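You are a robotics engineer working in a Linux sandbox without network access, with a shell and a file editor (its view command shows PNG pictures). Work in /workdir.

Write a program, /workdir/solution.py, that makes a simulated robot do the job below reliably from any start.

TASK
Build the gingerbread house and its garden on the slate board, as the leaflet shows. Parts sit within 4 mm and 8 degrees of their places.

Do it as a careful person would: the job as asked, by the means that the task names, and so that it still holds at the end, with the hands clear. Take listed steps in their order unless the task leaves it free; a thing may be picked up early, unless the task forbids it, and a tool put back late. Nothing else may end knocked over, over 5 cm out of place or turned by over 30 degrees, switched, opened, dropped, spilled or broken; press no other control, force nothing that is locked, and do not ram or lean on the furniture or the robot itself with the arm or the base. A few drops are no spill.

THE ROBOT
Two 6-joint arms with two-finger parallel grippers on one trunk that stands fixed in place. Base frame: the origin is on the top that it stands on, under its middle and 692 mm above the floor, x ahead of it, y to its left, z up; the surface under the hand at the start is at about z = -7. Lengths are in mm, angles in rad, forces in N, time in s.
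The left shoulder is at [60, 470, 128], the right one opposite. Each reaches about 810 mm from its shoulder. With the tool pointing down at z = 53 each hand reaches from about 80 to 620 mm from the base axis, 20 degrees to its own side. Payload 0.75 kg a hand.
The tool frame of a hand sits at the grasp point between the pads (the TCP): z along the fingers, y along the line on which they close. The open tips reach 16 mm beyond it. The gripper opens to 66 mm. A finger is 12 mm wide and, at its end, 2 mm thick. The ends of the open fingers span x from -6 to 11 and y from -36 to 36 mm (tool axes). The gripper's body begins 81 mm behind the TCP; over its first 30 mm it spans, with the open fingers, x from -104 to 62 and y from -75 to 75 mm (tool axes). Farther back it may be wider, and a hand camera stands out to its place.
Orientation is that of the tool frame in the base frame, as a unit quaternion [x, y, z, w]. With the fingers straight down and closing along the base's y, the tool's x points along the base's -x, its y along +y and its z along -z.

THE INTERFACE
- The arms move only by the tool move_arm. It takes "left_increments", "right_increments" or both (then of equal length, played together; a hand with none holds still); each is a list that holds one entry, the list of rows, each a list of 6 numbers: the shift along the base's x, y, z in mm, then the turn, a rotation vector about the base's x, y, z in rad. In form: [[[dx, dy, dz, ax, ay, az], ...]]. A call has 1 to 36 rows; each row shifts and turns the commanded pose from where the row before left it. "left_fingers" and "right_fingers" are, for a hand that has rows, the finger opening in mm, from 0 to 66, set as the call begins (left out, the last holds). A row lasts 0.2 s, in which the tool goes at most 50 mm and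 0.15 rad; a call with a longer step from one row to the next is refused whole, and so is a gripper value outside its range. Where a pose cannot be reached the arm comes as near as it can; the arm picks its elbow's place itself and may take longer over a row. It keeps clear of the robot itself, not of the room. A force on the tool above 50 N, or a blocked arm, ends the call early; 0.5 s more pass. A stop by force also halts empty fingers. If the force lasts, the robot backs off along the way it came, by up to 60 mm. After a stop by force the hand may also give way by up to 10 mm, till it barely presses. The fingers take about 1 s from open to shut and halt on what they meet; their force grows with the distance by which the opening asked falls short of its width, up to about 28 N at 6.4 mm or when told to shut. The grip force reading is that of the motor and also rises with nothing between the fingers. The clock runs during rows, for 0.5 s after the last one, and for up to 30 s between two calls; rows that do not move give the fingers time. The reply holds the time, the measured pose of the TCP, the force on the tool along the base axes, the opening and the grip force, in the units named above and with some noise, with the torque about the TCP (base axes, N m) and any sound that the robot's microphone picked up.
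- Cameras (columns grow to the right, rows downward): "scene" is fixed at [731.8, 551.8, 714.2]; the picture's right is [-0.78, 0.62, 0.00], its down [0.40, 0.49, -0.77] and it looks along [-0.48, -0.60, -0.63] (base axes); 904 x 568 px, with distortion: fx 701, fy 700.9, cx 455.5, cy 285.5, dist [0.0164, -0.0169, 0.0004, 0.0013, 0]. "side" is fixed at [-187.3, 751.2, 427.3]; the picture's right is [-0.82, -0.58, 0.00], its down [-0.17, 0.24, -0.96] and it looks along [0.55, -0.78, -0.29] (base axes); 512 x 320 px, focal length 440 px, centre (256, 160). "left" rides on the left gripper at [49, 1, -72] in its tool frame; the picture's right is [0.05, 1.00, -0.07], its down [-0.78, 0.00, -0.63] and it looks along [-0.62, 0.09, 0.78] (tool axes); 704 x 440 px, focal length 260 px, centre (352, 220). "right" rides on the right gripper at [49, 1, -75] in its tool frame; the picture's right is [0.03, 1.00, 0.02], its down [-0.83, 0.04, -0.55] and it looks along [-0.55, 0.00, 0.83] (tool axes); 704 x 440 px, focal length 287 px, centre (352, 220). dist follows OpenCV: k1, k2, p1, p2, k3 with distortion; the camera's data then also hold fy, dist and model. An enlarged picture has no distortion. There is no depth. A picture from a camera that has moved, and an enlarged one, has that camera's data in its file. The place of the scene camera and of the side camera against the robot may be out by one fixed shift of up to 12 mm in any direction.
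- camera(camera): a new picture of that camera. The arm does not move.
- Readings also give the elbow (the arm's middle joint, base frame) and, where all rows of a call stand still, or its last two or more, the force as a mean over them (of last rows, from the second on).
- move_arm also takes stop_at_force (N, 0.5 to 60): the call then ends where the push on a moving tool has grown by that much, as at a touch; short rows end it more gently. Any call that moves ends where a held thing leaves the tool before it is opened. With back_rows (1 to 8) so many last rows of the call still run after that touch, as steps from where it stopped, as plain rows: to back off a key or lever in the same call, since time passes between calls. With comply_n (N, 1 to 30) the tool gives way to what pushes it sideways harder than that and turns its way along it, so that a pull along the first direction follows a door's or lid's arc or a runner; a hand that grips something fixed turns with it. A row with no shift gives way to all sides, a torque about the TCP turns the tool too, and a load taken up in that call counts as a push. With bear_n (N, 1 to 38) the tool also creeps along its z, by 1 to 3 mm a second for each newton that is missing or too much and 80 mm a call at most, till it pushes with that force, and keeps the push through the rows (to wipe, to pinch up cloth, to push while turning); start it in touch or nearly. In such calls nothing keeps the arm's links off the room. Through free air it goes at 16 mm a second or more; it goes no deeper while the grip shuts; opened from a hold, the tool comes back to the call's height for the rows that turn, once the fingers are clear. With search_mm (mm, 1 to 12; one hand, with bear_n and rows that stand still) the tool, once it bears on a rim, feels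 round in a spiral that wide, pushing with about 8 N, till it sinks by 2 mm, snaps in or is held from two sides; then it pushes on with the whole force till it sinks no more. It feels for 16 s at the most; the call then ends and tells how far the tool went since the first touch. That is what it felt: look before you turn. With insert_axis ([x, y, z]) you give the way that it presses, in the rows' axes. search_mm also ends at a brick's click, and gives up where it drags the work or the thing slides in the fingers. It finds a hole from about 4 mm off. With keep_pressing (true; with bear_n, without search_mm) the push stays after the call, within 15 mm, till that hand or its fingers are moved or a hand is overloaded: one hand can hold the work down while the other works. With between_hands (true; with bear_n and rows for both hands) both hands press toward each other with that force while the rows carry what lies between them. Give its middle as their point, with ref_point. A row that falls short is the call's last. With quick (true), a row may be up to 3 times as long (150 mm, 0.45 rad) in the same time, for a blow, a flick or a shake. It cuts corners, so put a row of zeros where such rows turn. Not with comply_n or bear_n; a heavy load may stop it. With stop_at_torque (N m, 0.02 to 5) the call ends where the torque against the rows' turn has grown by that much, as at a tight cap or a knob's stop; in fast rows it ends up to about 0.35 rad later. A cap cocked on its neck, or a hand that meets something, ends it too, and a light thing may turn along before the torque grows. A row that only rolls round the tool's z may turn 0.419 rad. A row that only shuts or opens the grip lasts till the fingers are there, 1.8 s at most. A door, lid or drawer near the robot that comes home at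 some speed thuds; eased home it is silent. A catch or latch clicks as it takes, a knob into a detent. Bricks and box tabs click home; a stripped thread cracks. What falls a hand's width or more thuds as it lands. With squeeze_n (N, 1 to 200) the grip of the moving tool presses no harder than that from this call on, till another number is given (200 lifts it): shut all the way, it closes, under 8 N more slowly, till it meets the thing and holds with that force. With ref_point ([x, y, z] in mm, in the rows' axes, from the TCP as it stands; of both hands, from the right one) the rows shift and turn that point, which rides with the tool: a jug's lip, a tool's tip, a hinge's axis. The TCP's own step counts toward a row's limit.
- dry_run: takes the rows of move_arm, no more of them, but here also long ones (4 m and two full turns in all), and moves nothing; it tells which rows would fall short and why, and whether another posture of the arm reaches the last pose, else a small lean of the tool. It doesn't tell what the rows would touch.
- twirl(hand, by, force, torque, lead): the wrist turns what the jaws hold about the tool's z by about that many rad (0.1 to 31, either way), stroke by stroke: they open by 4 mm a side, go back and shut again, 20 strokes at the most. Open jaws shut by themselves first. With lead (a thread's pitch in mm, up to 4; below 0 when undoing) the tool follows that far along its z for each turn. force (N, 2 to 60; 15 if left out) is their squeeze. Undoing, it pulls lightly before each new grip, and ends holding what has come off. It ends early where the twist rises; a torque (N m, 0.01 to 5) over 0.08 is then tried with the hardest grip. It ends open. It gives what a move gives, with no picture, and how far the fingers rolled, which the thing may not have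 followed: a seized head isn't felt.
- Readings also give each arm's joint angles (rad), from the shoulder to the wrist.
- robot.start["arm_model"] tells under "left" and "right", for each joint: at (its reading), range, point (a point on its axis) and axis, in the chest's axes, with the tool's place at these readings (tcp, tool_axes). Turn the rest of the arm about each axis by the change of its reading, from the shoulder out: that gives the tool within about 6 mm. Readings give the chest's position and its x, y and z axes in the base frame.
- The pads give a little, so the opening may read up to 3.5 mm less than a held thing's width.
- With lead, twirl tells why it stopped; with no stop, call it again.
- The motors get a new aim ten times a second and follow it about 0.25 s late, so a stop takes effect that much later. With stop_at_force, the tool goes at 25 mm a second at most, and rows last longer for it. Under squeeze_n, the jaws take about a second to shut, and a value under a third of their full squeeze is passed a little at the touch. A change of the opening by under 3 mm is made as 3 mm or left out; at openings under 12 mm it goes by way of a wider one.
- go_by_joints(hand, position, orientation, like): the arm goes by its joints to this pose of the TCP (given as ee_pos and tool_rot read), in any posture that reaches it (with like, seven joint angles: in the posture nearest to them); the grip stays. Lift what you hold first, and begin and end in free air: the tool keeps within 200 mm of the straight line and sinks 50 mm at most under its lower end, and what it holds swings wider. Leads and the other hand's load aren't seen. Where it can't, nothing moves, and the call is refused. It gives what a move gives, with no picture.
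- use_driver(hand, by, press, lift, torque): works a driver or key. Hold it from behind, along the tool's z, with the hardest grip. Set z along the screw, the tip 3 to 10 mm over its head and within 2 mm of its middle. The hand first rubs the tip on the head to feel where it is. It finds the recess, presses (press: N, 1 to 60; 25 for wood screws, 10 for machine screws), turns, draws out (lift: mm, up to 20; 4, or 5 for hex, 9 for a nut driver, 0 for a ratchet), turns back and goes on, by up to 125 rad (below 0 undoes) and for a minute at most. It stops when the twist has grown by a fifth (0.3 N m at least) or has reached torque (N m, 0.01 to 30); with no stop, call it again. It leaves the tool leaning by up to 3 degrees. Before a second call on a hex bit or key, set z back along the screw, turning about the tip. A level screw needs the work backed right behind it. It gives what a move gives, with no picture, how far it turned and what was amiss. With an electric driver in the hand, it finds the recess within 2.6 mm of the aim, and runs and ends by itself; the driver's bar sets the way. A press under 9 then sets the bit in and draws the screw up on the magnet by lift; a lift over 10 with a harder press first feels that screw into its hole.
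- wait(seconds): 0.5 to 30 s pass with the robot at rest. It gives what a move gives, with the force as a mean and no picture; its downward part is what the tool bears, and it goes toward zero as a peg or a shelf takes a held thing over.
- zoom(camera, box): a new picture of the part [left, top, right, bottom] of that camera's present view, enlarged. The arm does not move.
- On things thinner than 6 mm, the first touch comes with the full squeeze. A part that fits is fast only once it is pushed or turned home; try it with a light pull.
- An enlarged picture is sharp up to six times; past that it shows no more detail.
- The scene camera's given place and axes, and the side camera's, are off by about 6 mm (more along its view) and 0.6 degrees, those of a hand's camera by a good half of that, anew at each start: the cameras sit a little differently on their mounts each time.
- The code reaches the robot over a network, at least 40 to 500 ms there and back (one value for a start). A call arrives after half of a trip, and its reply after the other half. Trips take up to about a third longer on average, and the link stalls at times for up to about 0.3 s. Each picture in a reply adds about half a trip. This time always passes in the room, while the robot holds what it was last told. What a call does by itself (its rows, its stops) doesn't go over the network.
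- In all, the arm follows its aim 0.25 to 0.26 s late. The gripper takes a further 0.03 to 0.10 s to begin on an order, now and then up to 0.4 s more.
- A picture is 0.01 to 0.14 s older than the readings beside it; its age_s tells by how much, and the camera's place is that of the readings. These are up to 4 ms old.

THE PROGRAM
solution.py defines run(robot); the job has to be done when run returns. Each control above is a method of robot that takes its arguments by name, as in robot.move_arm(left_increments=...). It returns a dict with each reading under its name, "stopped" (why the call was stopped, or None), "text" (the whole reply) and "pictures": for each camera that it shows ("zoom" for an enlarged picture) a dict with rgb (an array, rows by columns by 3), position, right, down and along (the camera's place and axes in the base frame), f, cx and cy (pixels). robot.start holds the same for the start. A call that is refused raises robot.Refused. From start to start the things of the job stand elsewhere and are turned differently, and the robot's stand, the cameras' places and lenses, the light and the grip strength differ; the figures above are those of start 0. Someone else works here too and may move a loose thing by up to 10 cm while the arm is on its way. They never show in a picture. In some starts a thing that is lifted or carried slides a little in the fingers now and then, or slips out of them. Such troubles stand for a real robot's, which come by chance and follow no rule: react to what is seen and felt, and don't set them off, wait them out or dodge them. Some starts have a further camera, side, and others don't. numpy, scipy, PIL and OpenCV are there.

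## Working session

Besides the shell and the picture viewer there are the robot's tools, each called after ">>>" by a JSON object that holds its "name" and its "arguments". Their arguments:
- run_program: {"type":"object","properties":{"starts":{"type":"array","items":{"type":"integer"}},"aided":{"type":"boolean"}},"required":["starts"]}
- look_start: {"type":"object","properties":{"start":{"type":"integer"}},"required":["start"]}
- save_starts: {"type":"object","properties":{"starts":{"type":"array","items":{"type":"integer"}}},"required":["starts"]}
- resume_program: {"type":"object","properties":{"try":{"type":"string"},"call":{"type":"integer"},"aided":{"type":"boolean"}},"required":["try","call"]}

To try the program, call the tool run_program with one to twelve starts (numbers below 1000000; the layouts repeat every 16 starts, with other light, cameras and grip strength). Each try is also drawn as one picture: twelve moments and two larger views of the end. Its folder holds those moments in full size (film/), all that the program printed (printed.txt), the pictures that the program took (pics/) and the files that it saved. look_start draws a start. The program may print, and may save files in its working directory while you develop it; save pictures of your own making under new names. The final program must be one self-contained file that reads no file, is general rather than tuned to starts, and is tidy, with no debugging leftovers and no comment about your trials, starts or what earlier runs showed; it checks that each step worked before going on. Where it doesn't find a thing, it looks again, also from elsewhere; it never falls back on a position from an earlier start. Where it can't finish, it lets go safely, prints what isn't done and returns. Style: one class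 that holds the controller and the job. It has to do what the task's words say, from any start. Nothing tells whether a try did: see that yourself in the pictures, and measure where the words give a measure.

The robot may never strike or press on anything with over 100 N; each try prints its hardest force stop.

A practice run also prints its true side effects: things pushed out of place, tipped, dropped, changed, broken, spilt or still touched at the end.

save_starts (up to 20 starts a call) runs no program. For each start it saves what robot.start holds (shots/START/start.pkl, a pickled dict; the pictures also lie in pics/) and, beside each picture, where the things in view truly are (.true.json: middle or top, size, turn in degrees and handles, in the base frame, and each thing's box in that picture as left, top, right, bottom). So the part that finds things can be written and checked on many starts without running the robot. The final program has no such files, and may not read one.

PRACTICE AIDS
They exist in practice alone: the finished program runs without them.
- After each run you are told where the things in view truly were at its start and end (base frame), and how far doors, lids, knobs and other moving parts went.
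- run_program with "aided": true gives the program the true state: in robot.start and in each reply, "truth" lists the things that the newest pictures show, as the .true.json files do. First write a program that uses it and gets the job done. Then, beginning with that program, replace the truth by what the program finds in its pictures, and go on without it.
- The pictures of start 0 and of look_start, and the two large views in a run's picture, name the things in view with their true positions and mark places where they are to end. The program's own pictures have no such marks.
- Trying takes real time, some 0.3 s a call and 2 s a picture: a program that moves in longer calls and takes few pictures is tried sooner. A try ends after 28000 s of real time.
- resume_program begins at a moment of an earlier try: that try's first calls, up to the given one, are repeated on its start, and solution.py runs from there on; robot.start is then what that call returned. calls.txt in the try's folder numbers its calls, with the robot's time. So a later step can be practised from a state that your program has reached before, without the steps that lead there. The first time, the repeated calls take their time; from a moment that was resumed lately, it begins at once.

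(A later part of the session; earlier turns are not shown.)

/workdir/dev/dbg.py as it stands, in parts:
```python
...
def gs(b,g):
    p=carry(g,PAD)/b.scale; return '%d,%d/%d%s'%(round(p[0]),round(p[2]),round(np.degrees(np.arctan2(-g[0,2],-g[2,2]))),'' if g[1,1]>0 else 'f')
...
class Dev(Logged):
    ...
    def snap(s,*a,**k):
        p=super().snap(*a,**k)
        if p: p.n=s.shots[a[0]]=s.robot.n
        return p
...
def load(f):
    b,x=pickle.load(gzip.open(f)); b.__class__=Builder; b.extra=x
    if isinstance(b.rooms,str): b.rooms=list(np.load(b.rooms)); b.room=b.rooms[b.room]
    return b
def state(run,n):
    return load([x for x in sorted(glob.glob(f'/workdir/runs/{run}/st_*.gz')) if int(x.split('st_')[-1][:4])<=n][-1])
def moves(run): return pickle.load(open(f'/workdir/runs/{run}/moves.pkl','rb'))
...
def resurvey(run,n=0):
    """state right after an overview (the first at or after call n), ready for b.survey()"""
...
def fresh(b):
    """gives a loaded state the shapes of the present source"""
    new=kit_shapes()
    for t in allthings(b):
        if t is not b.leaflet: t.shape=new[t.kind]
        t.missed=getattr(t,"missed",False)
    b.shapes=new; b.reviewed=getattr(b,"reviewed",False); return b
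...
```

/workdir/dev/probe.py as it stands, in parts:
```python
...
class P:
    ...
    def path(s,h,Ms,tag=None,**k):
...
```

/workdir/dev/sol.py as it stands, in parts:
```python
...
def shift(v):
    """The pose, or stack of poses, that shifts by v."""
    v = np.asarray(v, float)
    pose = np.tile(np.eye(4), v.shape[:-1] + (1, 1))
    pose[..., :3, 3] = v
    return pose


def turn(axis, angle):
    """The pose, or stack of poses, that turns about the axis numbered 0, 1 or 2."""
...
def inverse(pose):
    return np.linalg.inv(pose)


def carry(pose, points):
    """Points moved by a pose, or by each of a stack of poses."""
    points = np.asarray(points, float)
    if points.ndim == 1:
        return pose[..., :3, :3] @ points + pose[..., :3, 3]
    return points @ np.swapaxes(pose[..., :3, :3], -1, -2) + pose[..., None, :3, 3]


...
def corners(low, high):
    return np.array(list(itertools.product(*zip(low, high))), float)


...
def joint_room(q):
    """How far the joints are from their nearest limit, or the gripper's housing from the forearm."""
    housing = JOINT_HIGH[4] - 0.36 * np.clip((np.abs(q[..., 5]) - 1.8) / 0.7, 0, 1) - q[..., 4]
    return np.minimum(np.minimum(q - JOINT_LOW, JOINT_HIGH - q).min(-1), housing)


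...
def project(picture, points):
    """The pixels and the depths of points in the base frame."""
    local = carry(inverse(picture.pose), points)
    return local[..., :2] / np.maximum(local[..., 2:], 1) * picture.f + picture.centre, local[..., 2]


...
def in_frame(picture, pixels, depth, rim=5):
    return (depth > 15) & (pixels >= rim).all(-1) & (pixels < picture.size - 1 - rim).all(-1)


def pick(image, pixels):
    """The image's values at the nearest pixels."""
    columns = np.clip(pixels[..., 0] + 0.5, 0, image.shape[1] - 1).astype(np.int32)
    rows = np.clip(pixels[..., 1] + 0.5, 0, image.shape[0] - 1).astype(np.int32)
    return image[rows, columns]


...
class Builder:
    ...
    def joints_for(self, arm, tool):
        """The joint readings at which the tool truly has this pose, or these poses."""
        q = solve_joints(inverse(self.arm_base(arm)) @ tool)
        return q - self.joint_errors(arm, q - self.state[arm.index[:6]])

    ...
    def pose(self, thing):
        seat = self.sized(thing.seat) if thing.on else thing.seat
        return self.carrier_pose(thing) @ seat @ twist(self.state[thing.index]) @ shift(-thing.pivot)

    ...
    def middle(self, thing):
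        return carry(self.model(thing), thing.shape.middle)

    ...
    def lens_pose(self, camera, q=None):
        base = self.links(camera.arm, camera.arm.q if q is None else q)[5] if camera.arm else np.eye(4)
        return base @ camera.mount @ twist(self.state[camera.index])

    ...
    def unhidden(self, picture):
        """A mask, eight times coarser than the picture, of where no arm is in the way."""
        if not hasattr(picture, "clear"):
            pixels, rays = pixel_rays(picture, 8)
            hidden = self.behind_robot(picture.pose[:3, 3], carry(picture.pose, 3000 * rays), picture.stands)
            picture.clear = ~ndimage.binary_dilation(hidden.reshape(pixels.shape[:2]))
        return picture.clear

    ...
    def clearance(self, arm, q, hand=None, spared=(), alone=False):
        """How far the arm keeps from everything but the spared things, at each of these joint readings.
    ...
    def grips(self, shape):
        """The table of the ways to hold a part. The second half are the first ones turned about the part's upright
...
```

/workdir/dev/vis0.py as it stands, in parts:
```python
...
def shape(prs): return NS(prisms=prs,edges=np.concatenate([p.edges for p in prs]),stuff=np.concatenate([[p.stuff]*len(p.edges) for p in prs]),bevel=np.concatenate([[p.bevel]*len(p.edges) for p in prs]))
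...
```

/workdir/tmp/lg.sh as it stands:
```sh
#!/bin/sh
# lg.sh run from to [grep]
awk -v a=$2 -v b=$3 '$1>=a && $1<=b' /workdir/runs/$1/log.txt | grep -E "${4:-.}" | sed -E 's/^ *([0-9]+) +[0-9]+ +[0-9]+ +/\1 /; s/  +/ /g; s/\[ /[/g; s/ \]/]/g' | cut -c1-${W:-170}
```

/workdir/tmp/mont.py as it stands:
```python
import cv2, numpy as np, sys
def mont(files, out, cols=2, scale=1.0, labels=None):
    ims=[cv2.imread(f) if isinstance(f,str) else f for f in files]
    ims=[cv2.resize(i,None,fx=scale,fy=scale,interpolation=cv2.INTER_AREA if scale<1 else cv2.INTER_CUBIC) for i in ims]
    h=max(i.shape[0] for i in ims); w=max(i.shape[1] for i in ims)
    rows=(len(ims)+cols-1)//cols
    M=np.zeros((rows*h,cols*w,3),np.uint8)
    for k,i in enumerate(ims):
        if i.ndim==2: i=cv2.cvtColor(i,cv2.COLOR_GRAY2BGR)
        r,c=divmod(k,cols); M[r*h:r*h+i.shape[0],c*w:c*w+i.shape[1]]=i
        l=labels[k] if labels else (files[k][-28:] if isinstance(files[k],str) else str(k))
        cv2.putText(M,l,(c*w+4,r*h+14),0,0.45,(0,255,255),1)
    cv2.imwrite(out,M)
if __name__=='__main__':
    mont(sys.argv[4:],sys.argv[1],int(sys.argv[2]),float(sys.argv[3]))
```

```bash
cd /workdir && cat > tmp/g2.py <<'EOF'
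import sys; sys.path[:0]=['/workdir/dev']
from dbg import *
np.set_printoptions(precision=1,suppress=True,linewidth=200)
L=[]
for f in sorted(glob.glob('tmp/fallen*.gz')):
    b=pickle.load(gzip.open(f)); p=b.parts[b.extra]
    if p.kind=='roof panel': L.append((f,b,p))
b=state('033_start175',698); L.append(('175',b,[p for p in b.parts if p.kind=='roof panel' and not p.on][0]))
for f,b,p in L:
    R=inverse(b.pose(b.racks[0])); M=R@b.pose(p)
    print(f,'mid in rack',carry(R,b.middle(p)),'tilt %.0f'%np.degrees(np.arccos(M[2,2])),'x axis',M[:3,0].round(2),'corners z',carry(M,corners((-70,0,0),(70,0,88))[[0,1,4,5]]*b.scale)[:,2],'half',b.racks[0].shape.high*b.scale)
# candy 181
b=fresh(state('033_start181',715)); p=b.candy; arm=b.arms[1]; G=b.grips(p.shape)
for roll in (-40,-20,0,20,40):
    tools=b.pose(p)@shift(6*Z)@turn(0,np.radians(roll))@shift(-6*Z)@G.poses
    st=np.array([tools@shift(-k*Z) for k in (0,18,42)]+[shift(u*Z)@tools for u in (18,36)])
    q=b.joints_for(arm,st); room=joint_room(q).min(0)
    free=np.min([b.clearance(arm,s,G.fingers,[p],alone=True) for s in q],0)
    k=np.argmax(np.minimum(room*100,free)); print(roll,(room>0).sum(),((room>0)&(free>1)).sum(),'best',gs(b,G.poses[k]),room[k].round(2),free[k].round(1),q[0,k].round(2))
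EOF
python3 tmp/g2.py; grep -h "PLAN\|HALT" runs/025_start149/log.txt | tail -3; cat runs/023_start147/printed.txt; grep -c . runs/023_start147/calls.txt; python3 tmp/mont.py tmp/m.png 3 0.55 runs/033_start175/v069[0-8]*.jpg $(ls runs/025_start149/film/* | tail -2) $(ls runs/033_start181/film/* | tail -1)
```

```text
tmp/fallen03.gz mid in rack [ 0.7 87.  64.1] tilt 34 x axis [1. 0. 0.] corners z [ 26.1 100.4  27.7 102. ] half [ 76.6 124.   28.6]
tmp/fallen06.gz mid in rack [ 0.4 21.8 32.1] tilt 90 x axis [ 1. -0. -0.] corners z [32.2 32.  32.1 32. ] half [ 75.6 122.6  28.2]
tmp/fallen12.gz mid in rack [  5.1 107.9  31.6] tilt 90 x axis [ 1.  -0.1  0. ] corners z [31.5 31.6 31.5 31.6] half [ 75.4 122.1  28.1]
tmp/fallen15.gz mid in rack [  2.5 -19.3  32.4] tilt 93 x axis [-1. -0.  0.] corners z [34.4 29.9 34.8 30.3] half [ 75.9 123.   28.3]
tmp/fallen26.gz mid in rack [-14.7  66.9  33.2] tilt 90 x axis [ 1. -0. -0.] corners z [33.2 33.2 33.2 33.2] half [ 78.2 126.6  29.2]
tmp/fallen30.gz mid in rack [-3.2 68.3 31.1] tilt 90 x axis [ 1.   0.1 -0. ] corners z [31.1 31.2 31.1 31.2] half [ 73.3 118.8  27.4]
175 mid in rack [-38.2  41.7  32. ] tilt 90 x axis [ 1.  -0.2  0. ] corners z [31.9 31.5 32.4 32.1] half [ 76.5 124.   28.6]
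-40 8 0 best 0,10/50 -0.3 -27.3 [ 2.8  0.3  2.7 -0.8  1.2  0.6]
-20 9 0 best 0,10/60f -0.09 -10.8 [ 2.6  0.3  2.6 -0.6  1.3 -3. ]
0 71 0 best 15,10/10 0.12 -5.2 [ 2.  -0.3  2.7 -0.2  0.9 -1. ]
20 72 0 best -30,10/0f 0.28 -3.7 [ 1.5 -0.1  2.6 -0.1  1.1  1.5]
40 72 0 best -30,10/0f 0.47 -6.2 [ 1.5  0.2  2.4 -0.1  1.3  1.5]
 622   625   68 PLAN roof panel -> roof  3.2 room 0 r-58,77/-40 end 1 14
 638   652   69 HALT t: 651.6
1076  1112  164 PLAN candy stick -> candy 4.3 room 0 r0,10/0f end 6 0
Trouble: an arm was stopped: stopped in row 5 (right hand): the held thing left the tool; the commanded pose is now the measured one
Trouble: no candy stick can be got at
All parts are in their places.
792
```

View /workdir/tmp/m.png

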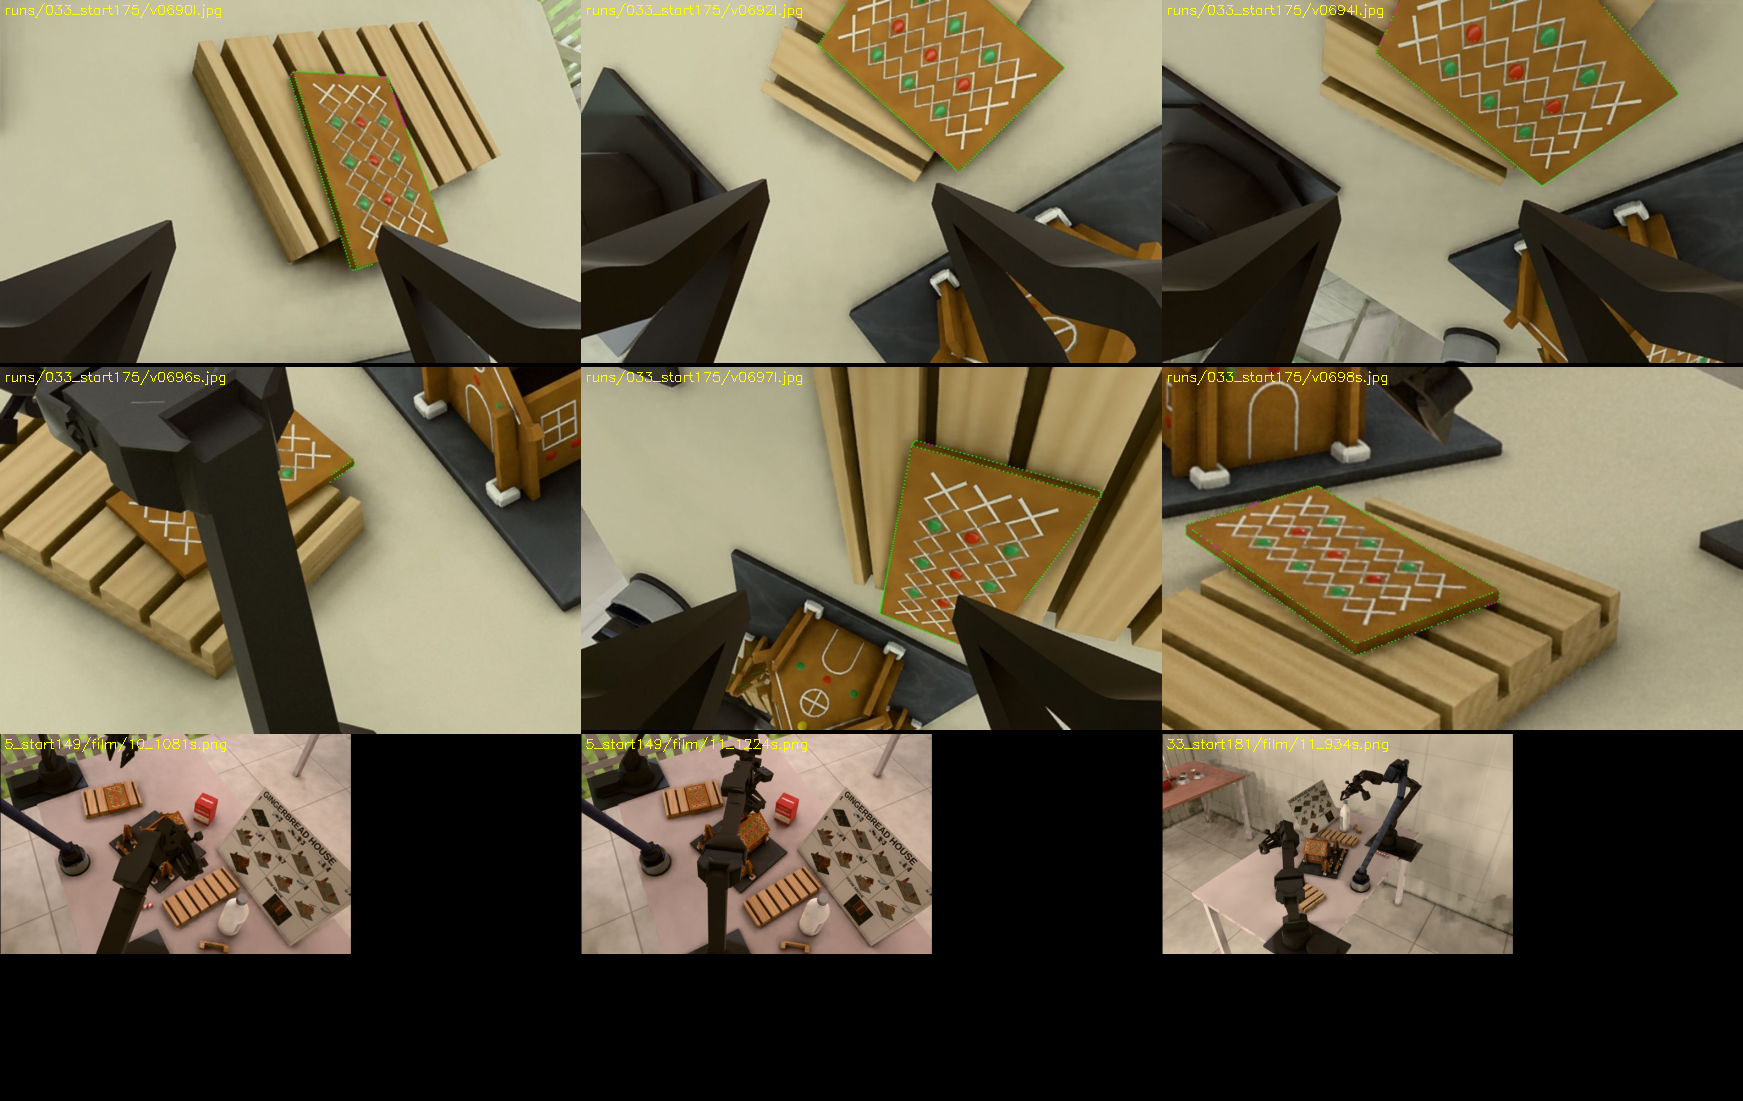

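```bash
cd /workdir && cat > tmp/g3.py <<'EOF'
import sys; sys.path[:0]=['/workdir/dev']
from dbg import *
out=[]
for run,n in (('033_start181',700),('033_start175',0)):
    b,P=resurvey(run,n)
    b2=state(run,max(n+20,60)); b.state=b2.state
    for side in (-1,1):
        xs,ys=np.meshgrid(np.arange(-100,260,.8),side*np.arange(240,520,.8)); pts=np.stack([xs,ys,xs*0+b.table+3],-1)
        best=None
        for p in P+[b.snap('scene')]*(side<0):
            p.pose=b.lens_pose(p.camera,p.q); px,d=project(p,pts); s=(in_frame(p,px,d)&pick(b.unhidden(p),px/8)).mean()
            if best is None or s>best[0]: best=s,cv2.remap(np.ascontiguousarray(p.rgb[...,::-1]),px[...,0].astype('f'),px[...,1].astype('f'),1)
        im=best[1]
        for y in range(250,520,50): cv2.line(im,(0,int((y-240)/.8)),(450,int((y-240)/.8)),(0,255,255),1); cv2.putText(im,str(y),(0,int((y-240)/.8)),0,.4,(0,0,255))
        for x in range(-50,260,50): cv2.line(im,(int((x+100)/.8),0),(int((x+100)/.8),400),(0,255,255),1); cv2.putText(im,str(x),(int((x+100)/.8),10),0,.4,(0,0,255))
        out.append(im)
cv2.imwrite('tmp/m.png',np.hstack(out))
EOF
python3 tmp/g3.py
```

```text
[ WARN:0@2.311] global loadsave.cpp:1063 imwrite_ Unsupported depth image for selected encoder is fallbacked to CV_8U.
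```

View /workdir/tmp/m.png

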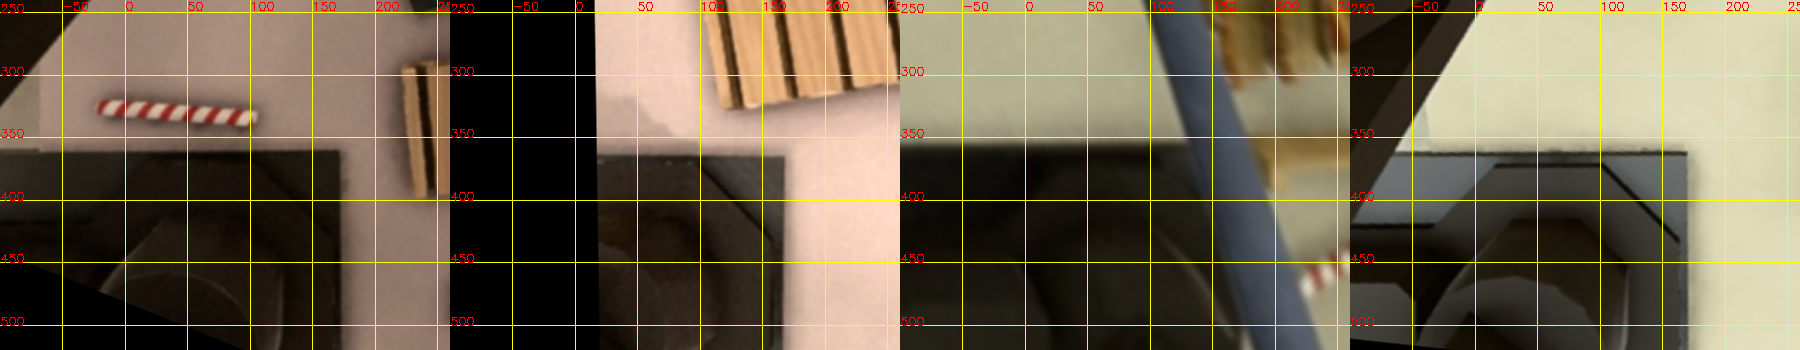

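```bash
cd /workdir && python3 - <<'EOF'
import sys; sys.path[:0]=['/workdir/dev']
from dbg import *
np.set_printoptions(precision=2,suppress=True,linewidth=200)
for r,a,z in (('033_start173',207,219),('033_start181',424,433)):
    for m in moves(r):
        if a<=m['n']<=z: print(m['n'],m['who'],m['arm'],'q',m['q'],'goal',m['goal'],'cmd',m['cmd'],'lead',m['lead'][:3])
    print()
EOF
sh tmp/lg.sh 033_start178 448 462; echo; sh tmp/lg.sh 033_start178 572 604 | cut -c1-130; grep -n "MAP_LOW *,\|MAP_LOW =" src/*.py | head -3
```

```text
207 steer right q [ 1.66  0.89  0.72 -0.41  1.5  -1.68] goal [ 1.66  0.9   0.71 -0.41  1.51 -1.68] cmd [ 1.67  0.84  0.77 -0.42  1.46 -1.66] lead [ -0.66  -0.25 -11.74]
212 set_fingers right q [ 1.66  0.89  0.72 -0.41  1.5  -1.68] goal [ 1.66  0.9   0.71 -0.41  1.51 -1.68] cmd [ 1.67  0.84  0.77 -0.42  1.46 -1.66] lead [ -0.66  -0.25 -11.74]
213 steer right q [ 1.67  0.89  0.71 -0.41  1.52 -1.68] goal [ 1.67  0.89  0.7  -0.4   1.53 -1.68] cmd [ 1.67  0.83  0.75 -0.41  1.48 -1.66] lead [ -0.66  -0.25 -11.74]
214 steer right q [ 1.68  0.9   0.61 -0.41  1.61 -1.69] goal [ 1.69  0.9   0.57 -0.41  1.64 -1.7 ] cmd [ 1.68  0.9   0.61 -0.4   1.61 -1.69] lead [ -1.02  -0.07 -11.57]
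215 steer right q [ 1.68  0.9   0.61 -0.41  1.61 -1.69] goal [ 1.69  0.91  0.59 -0.41  1.64 -1.7 ] cmd [ 1.68  0.9   0.61 -0.4   1.61 -1.69] lead [-1.47 -0.14 -5.94]
216 steer right q [ 1.68  0.9   0.61 -0.41  1.61 -1.69] goal [ 1.69  0.91  0.59 -0.41  1.64 -1.7 ] cmd [ 1.68  0.9   0.61 -0.4   1.61 -1.69] lead [ 0.43  0.12 -4.37]
217 steer right q [ 1.68  0.9   0.61 -0.41  1.61 -1.69] goal [ 1.69  0.91  0.59 -0.41  1.64 -1.7 ] cmd [ 1.68  0.9   0.61 -0.4   1.61 -1.69] lead [ 1.26 -0.63 -9.03]
218 steer right q [ 1.69  0.92  0.55 -0.41  1.66 -1.71] goal [ 1.69  0.91  0.59 -0.41  1.64 -1.7 ] cmd [ 1.69  0.9   0.58 -0.41  1.63 -1.7 ] lead [ 1.2  -0.06 -4.65]
219 travel right q [ 1.08  0.93  1.02 -1.25  1.69  0.64] goal [ 1.08  0.92  1.04 -1.23  1.66  0.66] cmd [ 1.08  0.93  1.04 -1.25  1.67  0.66] lead [ 1.2  -0.06 -4.65]

424 steer left q [-1.24  0.74  0.87  0.35  1.51  1.55] goal [-1.24  0.75  0.87  0.34  1.51  1.55] cmd [-1.24  0.69  0.89  0.35  1.47  1.54] lead [  1.57  -2.   -10.36]
429 travel right q [ 1.44 -0.03  1.49 -0.23  1.07  1.28] goal [ 1.64  0.43  1.32 -0.53  0.78  2.4 ] cmd [ 1.44 -0.03  1.49 -0.23  1.07  1.28] lead [ 3.31 -0.65 -6.18]
430 travel right q [ 1.46 -0.    1.47 -0.24  1.07  1.35] goal [ 1.65  0.41  1.35 -0.57  0.74  2.63] cmd [ 1.46 -0.    1.47 -0.24  1.07  1.35] lead [ -1.56  -2.02 -10.84]
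432 travel right q [ 1.59  0.58  1.35 -0.92  0.53 -2.61] goal [ 1.58  0.57  1.38 -0.96  0.47 -2.57] cmd [ 1.58  0.57  1.37 -0.93  0.48 -2.6 ] lead [-0.17 -2.82 -8.11]

448 set_fingers right 1 gap 18.0
449 travel right 20 gap 18.0 q [0.72 -0.08 2.1 -0.31 1.33 2.4]
450 fuse ri63 | wi:58/0.93/0.4 ga:36/0.64/0.4 si:215/0.56/0.7
451 grasp r [2.3 -1.3 -8.9] left [-0.2 0.7 0.8 0.5 -0.3 0.] P 1.2
452 grasp r [0.2 -7.4 -21.8] left [-1.3 -1. 0.2 0.2 0.4 -0.2] P 0.3
453 settle r [-1.2 -3.7 -7.4] left [-0.3 -0.3 0.6 0. 0.1 0.2] P 0.5
454 set_fingers right 1 gap 5.8
455 set_fingers right 1 gap 5.8
456 grasp r [0. 0. 6.] left [1.3 1.6 3.5 0.5 -0.5 -0.1] P -13.4
457 grasp r [1.3 1.6 33.3] left [0.9 1.1 3.1 0.3 -0.7 -0.1] P -12.8
458 make_way left 6 gap 66.0 q [-1.01 0.29 1.22 -0.02 0.75 -0.51]
458 TOLD Trouble: no clear way for the right arm
459 set_fingers right 1 gap 5.8
459 PLAN side wall -> side 1.2 room 0 r34,62/20f end 0 0
459 TOLD Trouble: no clear way for the right arm
460 set_fingers right 1 gap 5.8
460 PLAN side wall -> side 1.6 room 0 r34,62/20f end 0 0
461 travel right 25 gap 5.8 q [1. -0.04 2.09 0.07 0.69 -0.22]
462 travel left 11 gap 66.0 q [-1.32 0.21 1.67 0.31 0.65 -1.19]

572 set_down r [-0.3 1.4 -8.4] left [0.7 -1.1 -3.3 -0.1 -0.1 -0.3] P -7.4
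573 set_down r [0.7 -1.1 -10.3] left [0. -1.9 -2. -0.1 0. -0.6] P -9.5
574 set_down r [0. -1.9 -8.] left [0.4 -0.5 0.6 -0.2 0.2 -0.2] P -9.5
578 fuse sc93 ri83 le82 si81 | ga*:516/0.80/1.1 bo:424/0.93/0.1 to:155/0.78/0.1 lo:148/0.91/0.1 lo:231/0.94/0.1 up:51/0.94/0.1 up:
579 pressure_after r [-0.3 -0. -5.1] left [-1. -0.1 -0.9 -0.1 0.1 0.] P -5.8
580 pressure_after r [-1. -0.1 -4.4] left [0. -1.8 -2.8 -0.4 0.1 -0.1] P -3.8
584 fuse sc92 ri84 le85 si85 | ga*:507/0.83/0.4 bo:401/0.95/0.0 to:155/0.79/0.0 lo:114/0.96/0.0 lo:233/0.95/0.0 up:47/0.96/0.0 up:
585 pressure_after r [-0.2 -1.8 -11.] left [0.5 -1.5 -1.4 -0.2 -0.1 -0.4] P -9.5
586 pressure_after r [0.5 -1.5 -9.8] left [0.6 -1.5 -3.2 -0.3 -0.1 -0.2] P -3.2
587 pressure_after r [0.6 -1.5 -11.6] left [-1. -0.1 -1.3 -0.1 0.3 -0.3] P -0.3
588 set_down r [-1. -0.1 -5.3] left [-0.2 -0.7 2.4 0.2 -0.2 0.1] P -1.5
592 fuse sc96 ri86 le87 si81 | ga*:434/0.82/0.6 bo:349/0.97/0.0 to:144/0.76/0.0 lo:106/0.97/0.0 lo:233/0.95/0.0 up:42/0.86/0.0 up:
593 pressure_after r [0. -0.8 -3.6] left [0.6 -1.5 1.4 0.2 -0.1 -0.2] P -9.5
594 pressure_after r [0.6 -1.5 -2.1] left [-0.5 -0.9 0.5 0.1 0.1 -0.1] P -8.8
595 pressure_after r [-0.5 -0.9 -7.1] left [-0. -0.3 -0.4 -0. -0. 0.2] P -7.0
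596 pressure_after r [-0. -0.3 -8.] left [-0.6 -0.7 3.5 0.2 -0. -0.2] P 0.6
597 pressure_after r [-0.6 -0.7 -4.1] left [-0.8 -0.7 1.6 -0.2 -0.1 -0.3] P -8.2
598 pressure_after r [-0.8 -0.7 -5.9] left [-1.5 -1.8 -3.4 -0.6 0.7 -0.3] P 7.3
599 pressure_after r [-1.5 -1.8 -3.4] left [-1.2 -1.3 -3.4 -0.4 0.6 -0.2] P 8.7
599 TOLD Trouble: the gable stuck
600 set_fingers right 1 gap 6.0
601 back_off r [0. 0. 6.] left [-0.2 -1.3 0.9 -0.2 -0.2 -0.1] P -6.3
602 back_off r [-0.2 -1.3 14.9] left [-0.8 -0.7 4. 0.3 -0.3 -0.] P -9.3
603 back_off r [-0.8 -0.7 29.] left [-1.1 -0.9 0.4 0.2 -0.1 -0.1] P -9.7
604 back_off r [-1.1 -0.9 25.4] left [-0.6 -0. -0.2 -0.1 -0. 0.1] P -9.5
src/30_image.py:108:MAP_LOW, MAP_HIGH = np.array([-60.0, -640.0]), np.array([760.0, 640.0])  # the part of the table that is searched
src/30_image.py:113:    xs, ys = (np.arange(low, high, cell) for low, high in zip(MAP_LOW, MAP_HIGH))
src/70_move.py:129:        cells = (points - np.r_[MAP_LOW, self.table + ROOM_CELL / 2]) / ROOM_CELL
```

```bash
cd /workdir && sh tmp/lg.sh 033_start179 540 604 | cut -c1-130; sh tmp/lg.sh 033_start176 450 461 | cut -c1-130
```

```text
540 set_down l [0.5 -0.4 -5.] left [0.4 -0.1 0.2 -0.4 -0.2 -0.1] P -9.4
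544 fuse sc84 ri74 le93 si81 | ga*:515/0.75/1.4 bo:456/0.93/0.1 to:141/0.86/0.1 lo:160/0.89/0.1 lo:159/0.91/0.1 up:122/0.95/0.1 up
545 pressure_after l [0.6 -0.7 -7.7] left [-0.1 -0.5 -2.6 -0.1 0. -0.3] P -8.1
546 pressure_after l [-0.1 -0.5 -6.1] left [-0.4 0.4 -5. 0.6 0.3 -0.1] P -4.0
550 fuse sc64 ri77 le77 si76 | ga*:527/0.74/0.9 bo:455/0.91/0.0 to:139/0.86/0.0 lo:151/0.87/0.0 lo:159/0.92/0.0 up:121/0.93/0.0 up
551 set_down l [-0.1 0.4 4.8] left [-0.4 0.6 0.9 0.1 0.3 -0.] P -0.2
555 fuse sc83 ri86 le91 si79 | ga*:528/0.76/0.4 bo:458/0.92/0.2 to:141/0.91/0.3 lo:159/0.93/0.2 lo:159/0.94/0.2 up:121/0.96/0.2 up
556 pressure_after l [-0.4 0.6 -6.] left [1.2 0.8 0.1 -0.2 -0.3 0.] P -10.1
557 pressure_after l [1.2 0.8 -3.4] left [0.6 0. -1.1 -0.1 0. 0.2] P -9.9
561 fuse sc64 ri77 le93 si80 | ga*:510/0.72/0.3 bo:447/0.96/0.2 to:128/0.93/0.1 lo:138/0.93/0.2 lo:152/0.91/0.1 up:113/0.94/0.1 up
562 pressure_after l [0.5 -0.2 -9.7] left [1.2 0.3 -0.4 -0.1 -0.1 0.2] P -8.6
563 pressure_after l [1.2 0.3 -8.8] left [0.1 0.2 -2.9 0. 0. 0.3] P -9.7
564 pressure_after l [0.1 0.2 -11.3] left [-0. -0.8 0.5 -0.3 -0. -0.] P -8.9
565 set_down l [-0. -0.8 -3.5] left [0.4 -0.2 -0.6 -0.2 -0.2 -0.1] P -8.5
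569 fuse sc71 ri74 le91 si84 | ga*:434/0.68/0.7 bo:373/0.96/0.1 to:121/0.90/0.1 lo:97/0.95/0.1 lo:145/0.90/0.1 up:81/0.95/0.1 up:2
570 pressure_after l [0.5 0.3 -6.8] left [0.3 0. -2.6 -0. -0.1 0.] P -7.4
571 pressure_after l [0.3 0. -6.1] left [0. -1. -3.3 0.2 0.2 -0.] P 0.0
572 pressure_after l [0. -1. -3.3] left [0.2 -0.5 -3.3 0.3 0.2 -0.] P 4.3
573 set_down l [0.2 -0.5 6.7] left [0.4 -0.8 0.3 0.1 0.1 0.] P 0.2
577 fuse sc79 ri81 le93 si84 | ga*:431/0.70/1.2 bo:369/0.94/0.2 to:121/0.90/0.1 lo:94/0.96/0.1 lo:146/0.93/0.1 up:81/0.95/0.1 up:2
578 settle l [0.7 -1.6 -1.6] left [-0.3 -0. 0.5 0.3 -0.1 -0.] P -0.7
579 pressure_after l [-0.3 -0. -5.] left [-0.4 -0.9 0.3 -0.2 0.1 -0.1] P 4.0
580 pressure_after l [-0.4 -0.9 -3.2] left [-0.9 -1.7 -2.4 -0. 0.1 -0.2] P 2.4
581 pressure_after l [-0.9 -1.7 -2.4] left [-0.8 -0.8 -3.7 0.2 0.1 -0.2] P 4.5
582 set_down l [-0.8 -0.8 6.3] left [-0.1 0.1 0.4 0.1 0.1 0.] P -0.0
586 fuse sc79 ri82 le94 si85 | ga*:453/0.68/1.6 bo:362/0.96/0.0 to:121/0.90/0.1 lo:93/0.94/0.3 lo:143/0.93/0.0 up:70/0.93/0.0 up:2
587 settle l [-0.1 -0.8 -2.1] left [-0.3 0.5 0.3 0.1 -0. 0.1] P 0.1
588 pressure_after l [-0.3 0.5 -5.2] left [-0.3 -0.7 -2.1 -0. 0.1 -0.1] P -6.9
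589 pressure_after l [-0.3 -0.7 -5.6] left [-0.2 0.2 -4.1 0.3 0.1 -0.1] P 6.6
590 pressure_after l [-0.2 0.2 -4.1] left [-0.2 0.2 -4.1 0.3 0.1 -0.1] P 5.9
591 set_down l [-0.2 0.2 5.9] left [-0.8 -0.3 1.2 -0.3 0.1 -0.1] P 0.5
595 fuse sc83 ri79 le88 si85 | ga*:434/0.70/2.0 bo:354/0.96/0.1 to:122/0.90/0.1 lo:83/0.92/0.1 lo:130/0.93/0.0 up:65/0.94/0.1 up:2
596 settle l [-0.1 -0.3 -0.7] left [-1.1 -0.6 1. -0.1 0.2 -0.1] P 1.1
597 settle l [-1.1 -0.6 1.] left [-0.9 0.4 -0.6 -0.1 0. -0.1] P -5.3
598 pressure_after l [-0.9 0.4 -6.1] left [0.1 -0.1 -2.2 0.2 -0.1 -0.] P -8.1
599 pressure_after l [0.1 -0.1 -5.7] left [-1. -0.5 -4.3 0.2 0.2 -0.1] P 6.3
600 pressure_after l [-1. -0.5 -4.3] left [-0.7 0. -3.7 0.3 0.2 -0.1] P 6.4
600 TOLD Trouble: the gable did not go in
601 set_fingers left 1 gap 4.8
602 back_off l [0. 0. 6.] left [-0.1 -0.7 -0.9 -0.2 0.1 -0.] P -3.0
603 back_off l [-0.1 -0.7 13.1] left [-0.5 0.3 0.5 -0.3 0. -0.2] P 0.7
604 back_off l [-0.5 0.3 25.5] left [-0.1 0. 1.6 -0.2 -0. 0.1] P -0.4
453 fuse sc84 ri86 le68 si93 | bo:414/0.92/0.0 to:308/0.74/0.0 lo:109/0.91/0.1 up:197/0.90/0.1 si:841/0.83/0.4
453 DONE side wall [-0.2 -0.1 0.3 0.1 -0. -0.1] misfit 0.10
453 PLAN side wall -> side 2.0 room 0 l63,66/40f end 0 0
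454 travel left 12 gap 15.0 q [-0.7 0.22 1.56 0.09 1.8 2.09]
455 set_fingers left 1 gap 65.5
456 fuse le85 | wi:17/1.00/0.3 ro:173/0.92/0.4 si:162/0.94/0.3 ga:124/0.64/0.3
457 set_fingers left 1 gap 17.7
458 travel left 14 gap 17.7 q [0.2 -0.27 2.45 -0.81 1.25 2.05]
459 fuse le61 | wi:73/0.71/0.9 ro:44/0.52/0.7 si:149/0.28/0.8 ga:54/0.56/0.9
459 TOLD Trouble: the side wall has been moved
460 back_off l [0. 3.9 4.5] left [0.7 1. -0. 0.2 -0.1 0.3] P -10.1
461 back_off l [0.8 10.1 10.6] left [1.8 1.5 1.1 0.5 -0.2 0.2] P -9.5
```

```bash
cd /workdir && grep -h "TOLD" runs/02[1-5]*/log.txt runs/03*/log.txt | sed -E 's/.*TOLD //; s/in row [0-9]+ \([a-z ]+\)//' | cut -c1-70 | sort | uniq -c | sort -rn | head -40; grep -c "out of reach" runs/0[23]*/log.txt | grep -v ":0"; python3 tmp/mont.py tmp/m.png 2 0.8 runs/033_start179/v059[2-5]*.jpg; sh tmp/lg.sh 033_start179 500 660 "PLAN|DONE|JUMP|GRIP"
```

```text
     39 All parts are in their places.
     10 Trouble: no candy stick can be got at
      9 Trouble: the lower tree half and its place were not both seen
      8 Trouble: no upper tree half can be got at
      7 Trouble: let fall: gable
      6 Trouble: no toadstool can be got at
      6 Trouble: no roof panel can be got at
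      6 Trouble: an arm was stopped: out of reach
      5 Trouble: let fall: lower tree half
      5 Trouble: a roof panel is lost
      4 Trouble: the candy stick has been moved
      4 Trouble: let fall: upper tree half
      4 Trouble: let fall: side wall
      4 Trouble: let fall: fence
      3 Trouble: the side wall has been moved
      3 Trouble: an arm was stopped: stopped : the held thing left the tool; t
      3 Trouble: a part that was in its place has shifted
      2 Trouble: the upper tree half is not where it was
      2 Trouble: the upper tree half did not go in
      2 Trouble: the fingers did not get round the upper tree half
      2 Trouble: no clear way for the right arm
      2 Trouble: no clear way for the left arm
      1 Trouble: the lower tree half or its place has moved
      1 Trouble: the lower tree half has left its place
      1 Trouble: the lower tree half has been moved
      1 Trouble: the gable stuck
      1 Trouble: the gable did not go in
      1 Trouble: the fingers missed the upper tree half
      1 Trouble: the fingers missed the lower tree half
      1 Trouble: the candy stick is not where it was
      1 Trouble: let fall: toadstool
      1 Trouble: an arm came down on something
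runs/029_start106/log.txt:1
runs/029_start96/log.txt:1
runs/033_start173/log.txt:4
runs/033_start181/log.txt:2
518 DONE gable [-0.7 0.4 0.4 0. -0.1 0.1] misfit 0.23
518 PLAN gable -> gable 0.3 room 0 l0,112/10f end 0 0
605 PLAN gable -> gable 0.4 room 0 l0,112/0f end 0 0
624 JUMP gable * [0.4 1.1 -0.1 1.4 5.2 -0.9]
658 DONE gable [-0.1 0.3 0. -0.2 0.4 -0.3] misfit 0.17
658 PLAN roof panel -> roof 0.4 room 0 l0,71/-10f end 1 1
```

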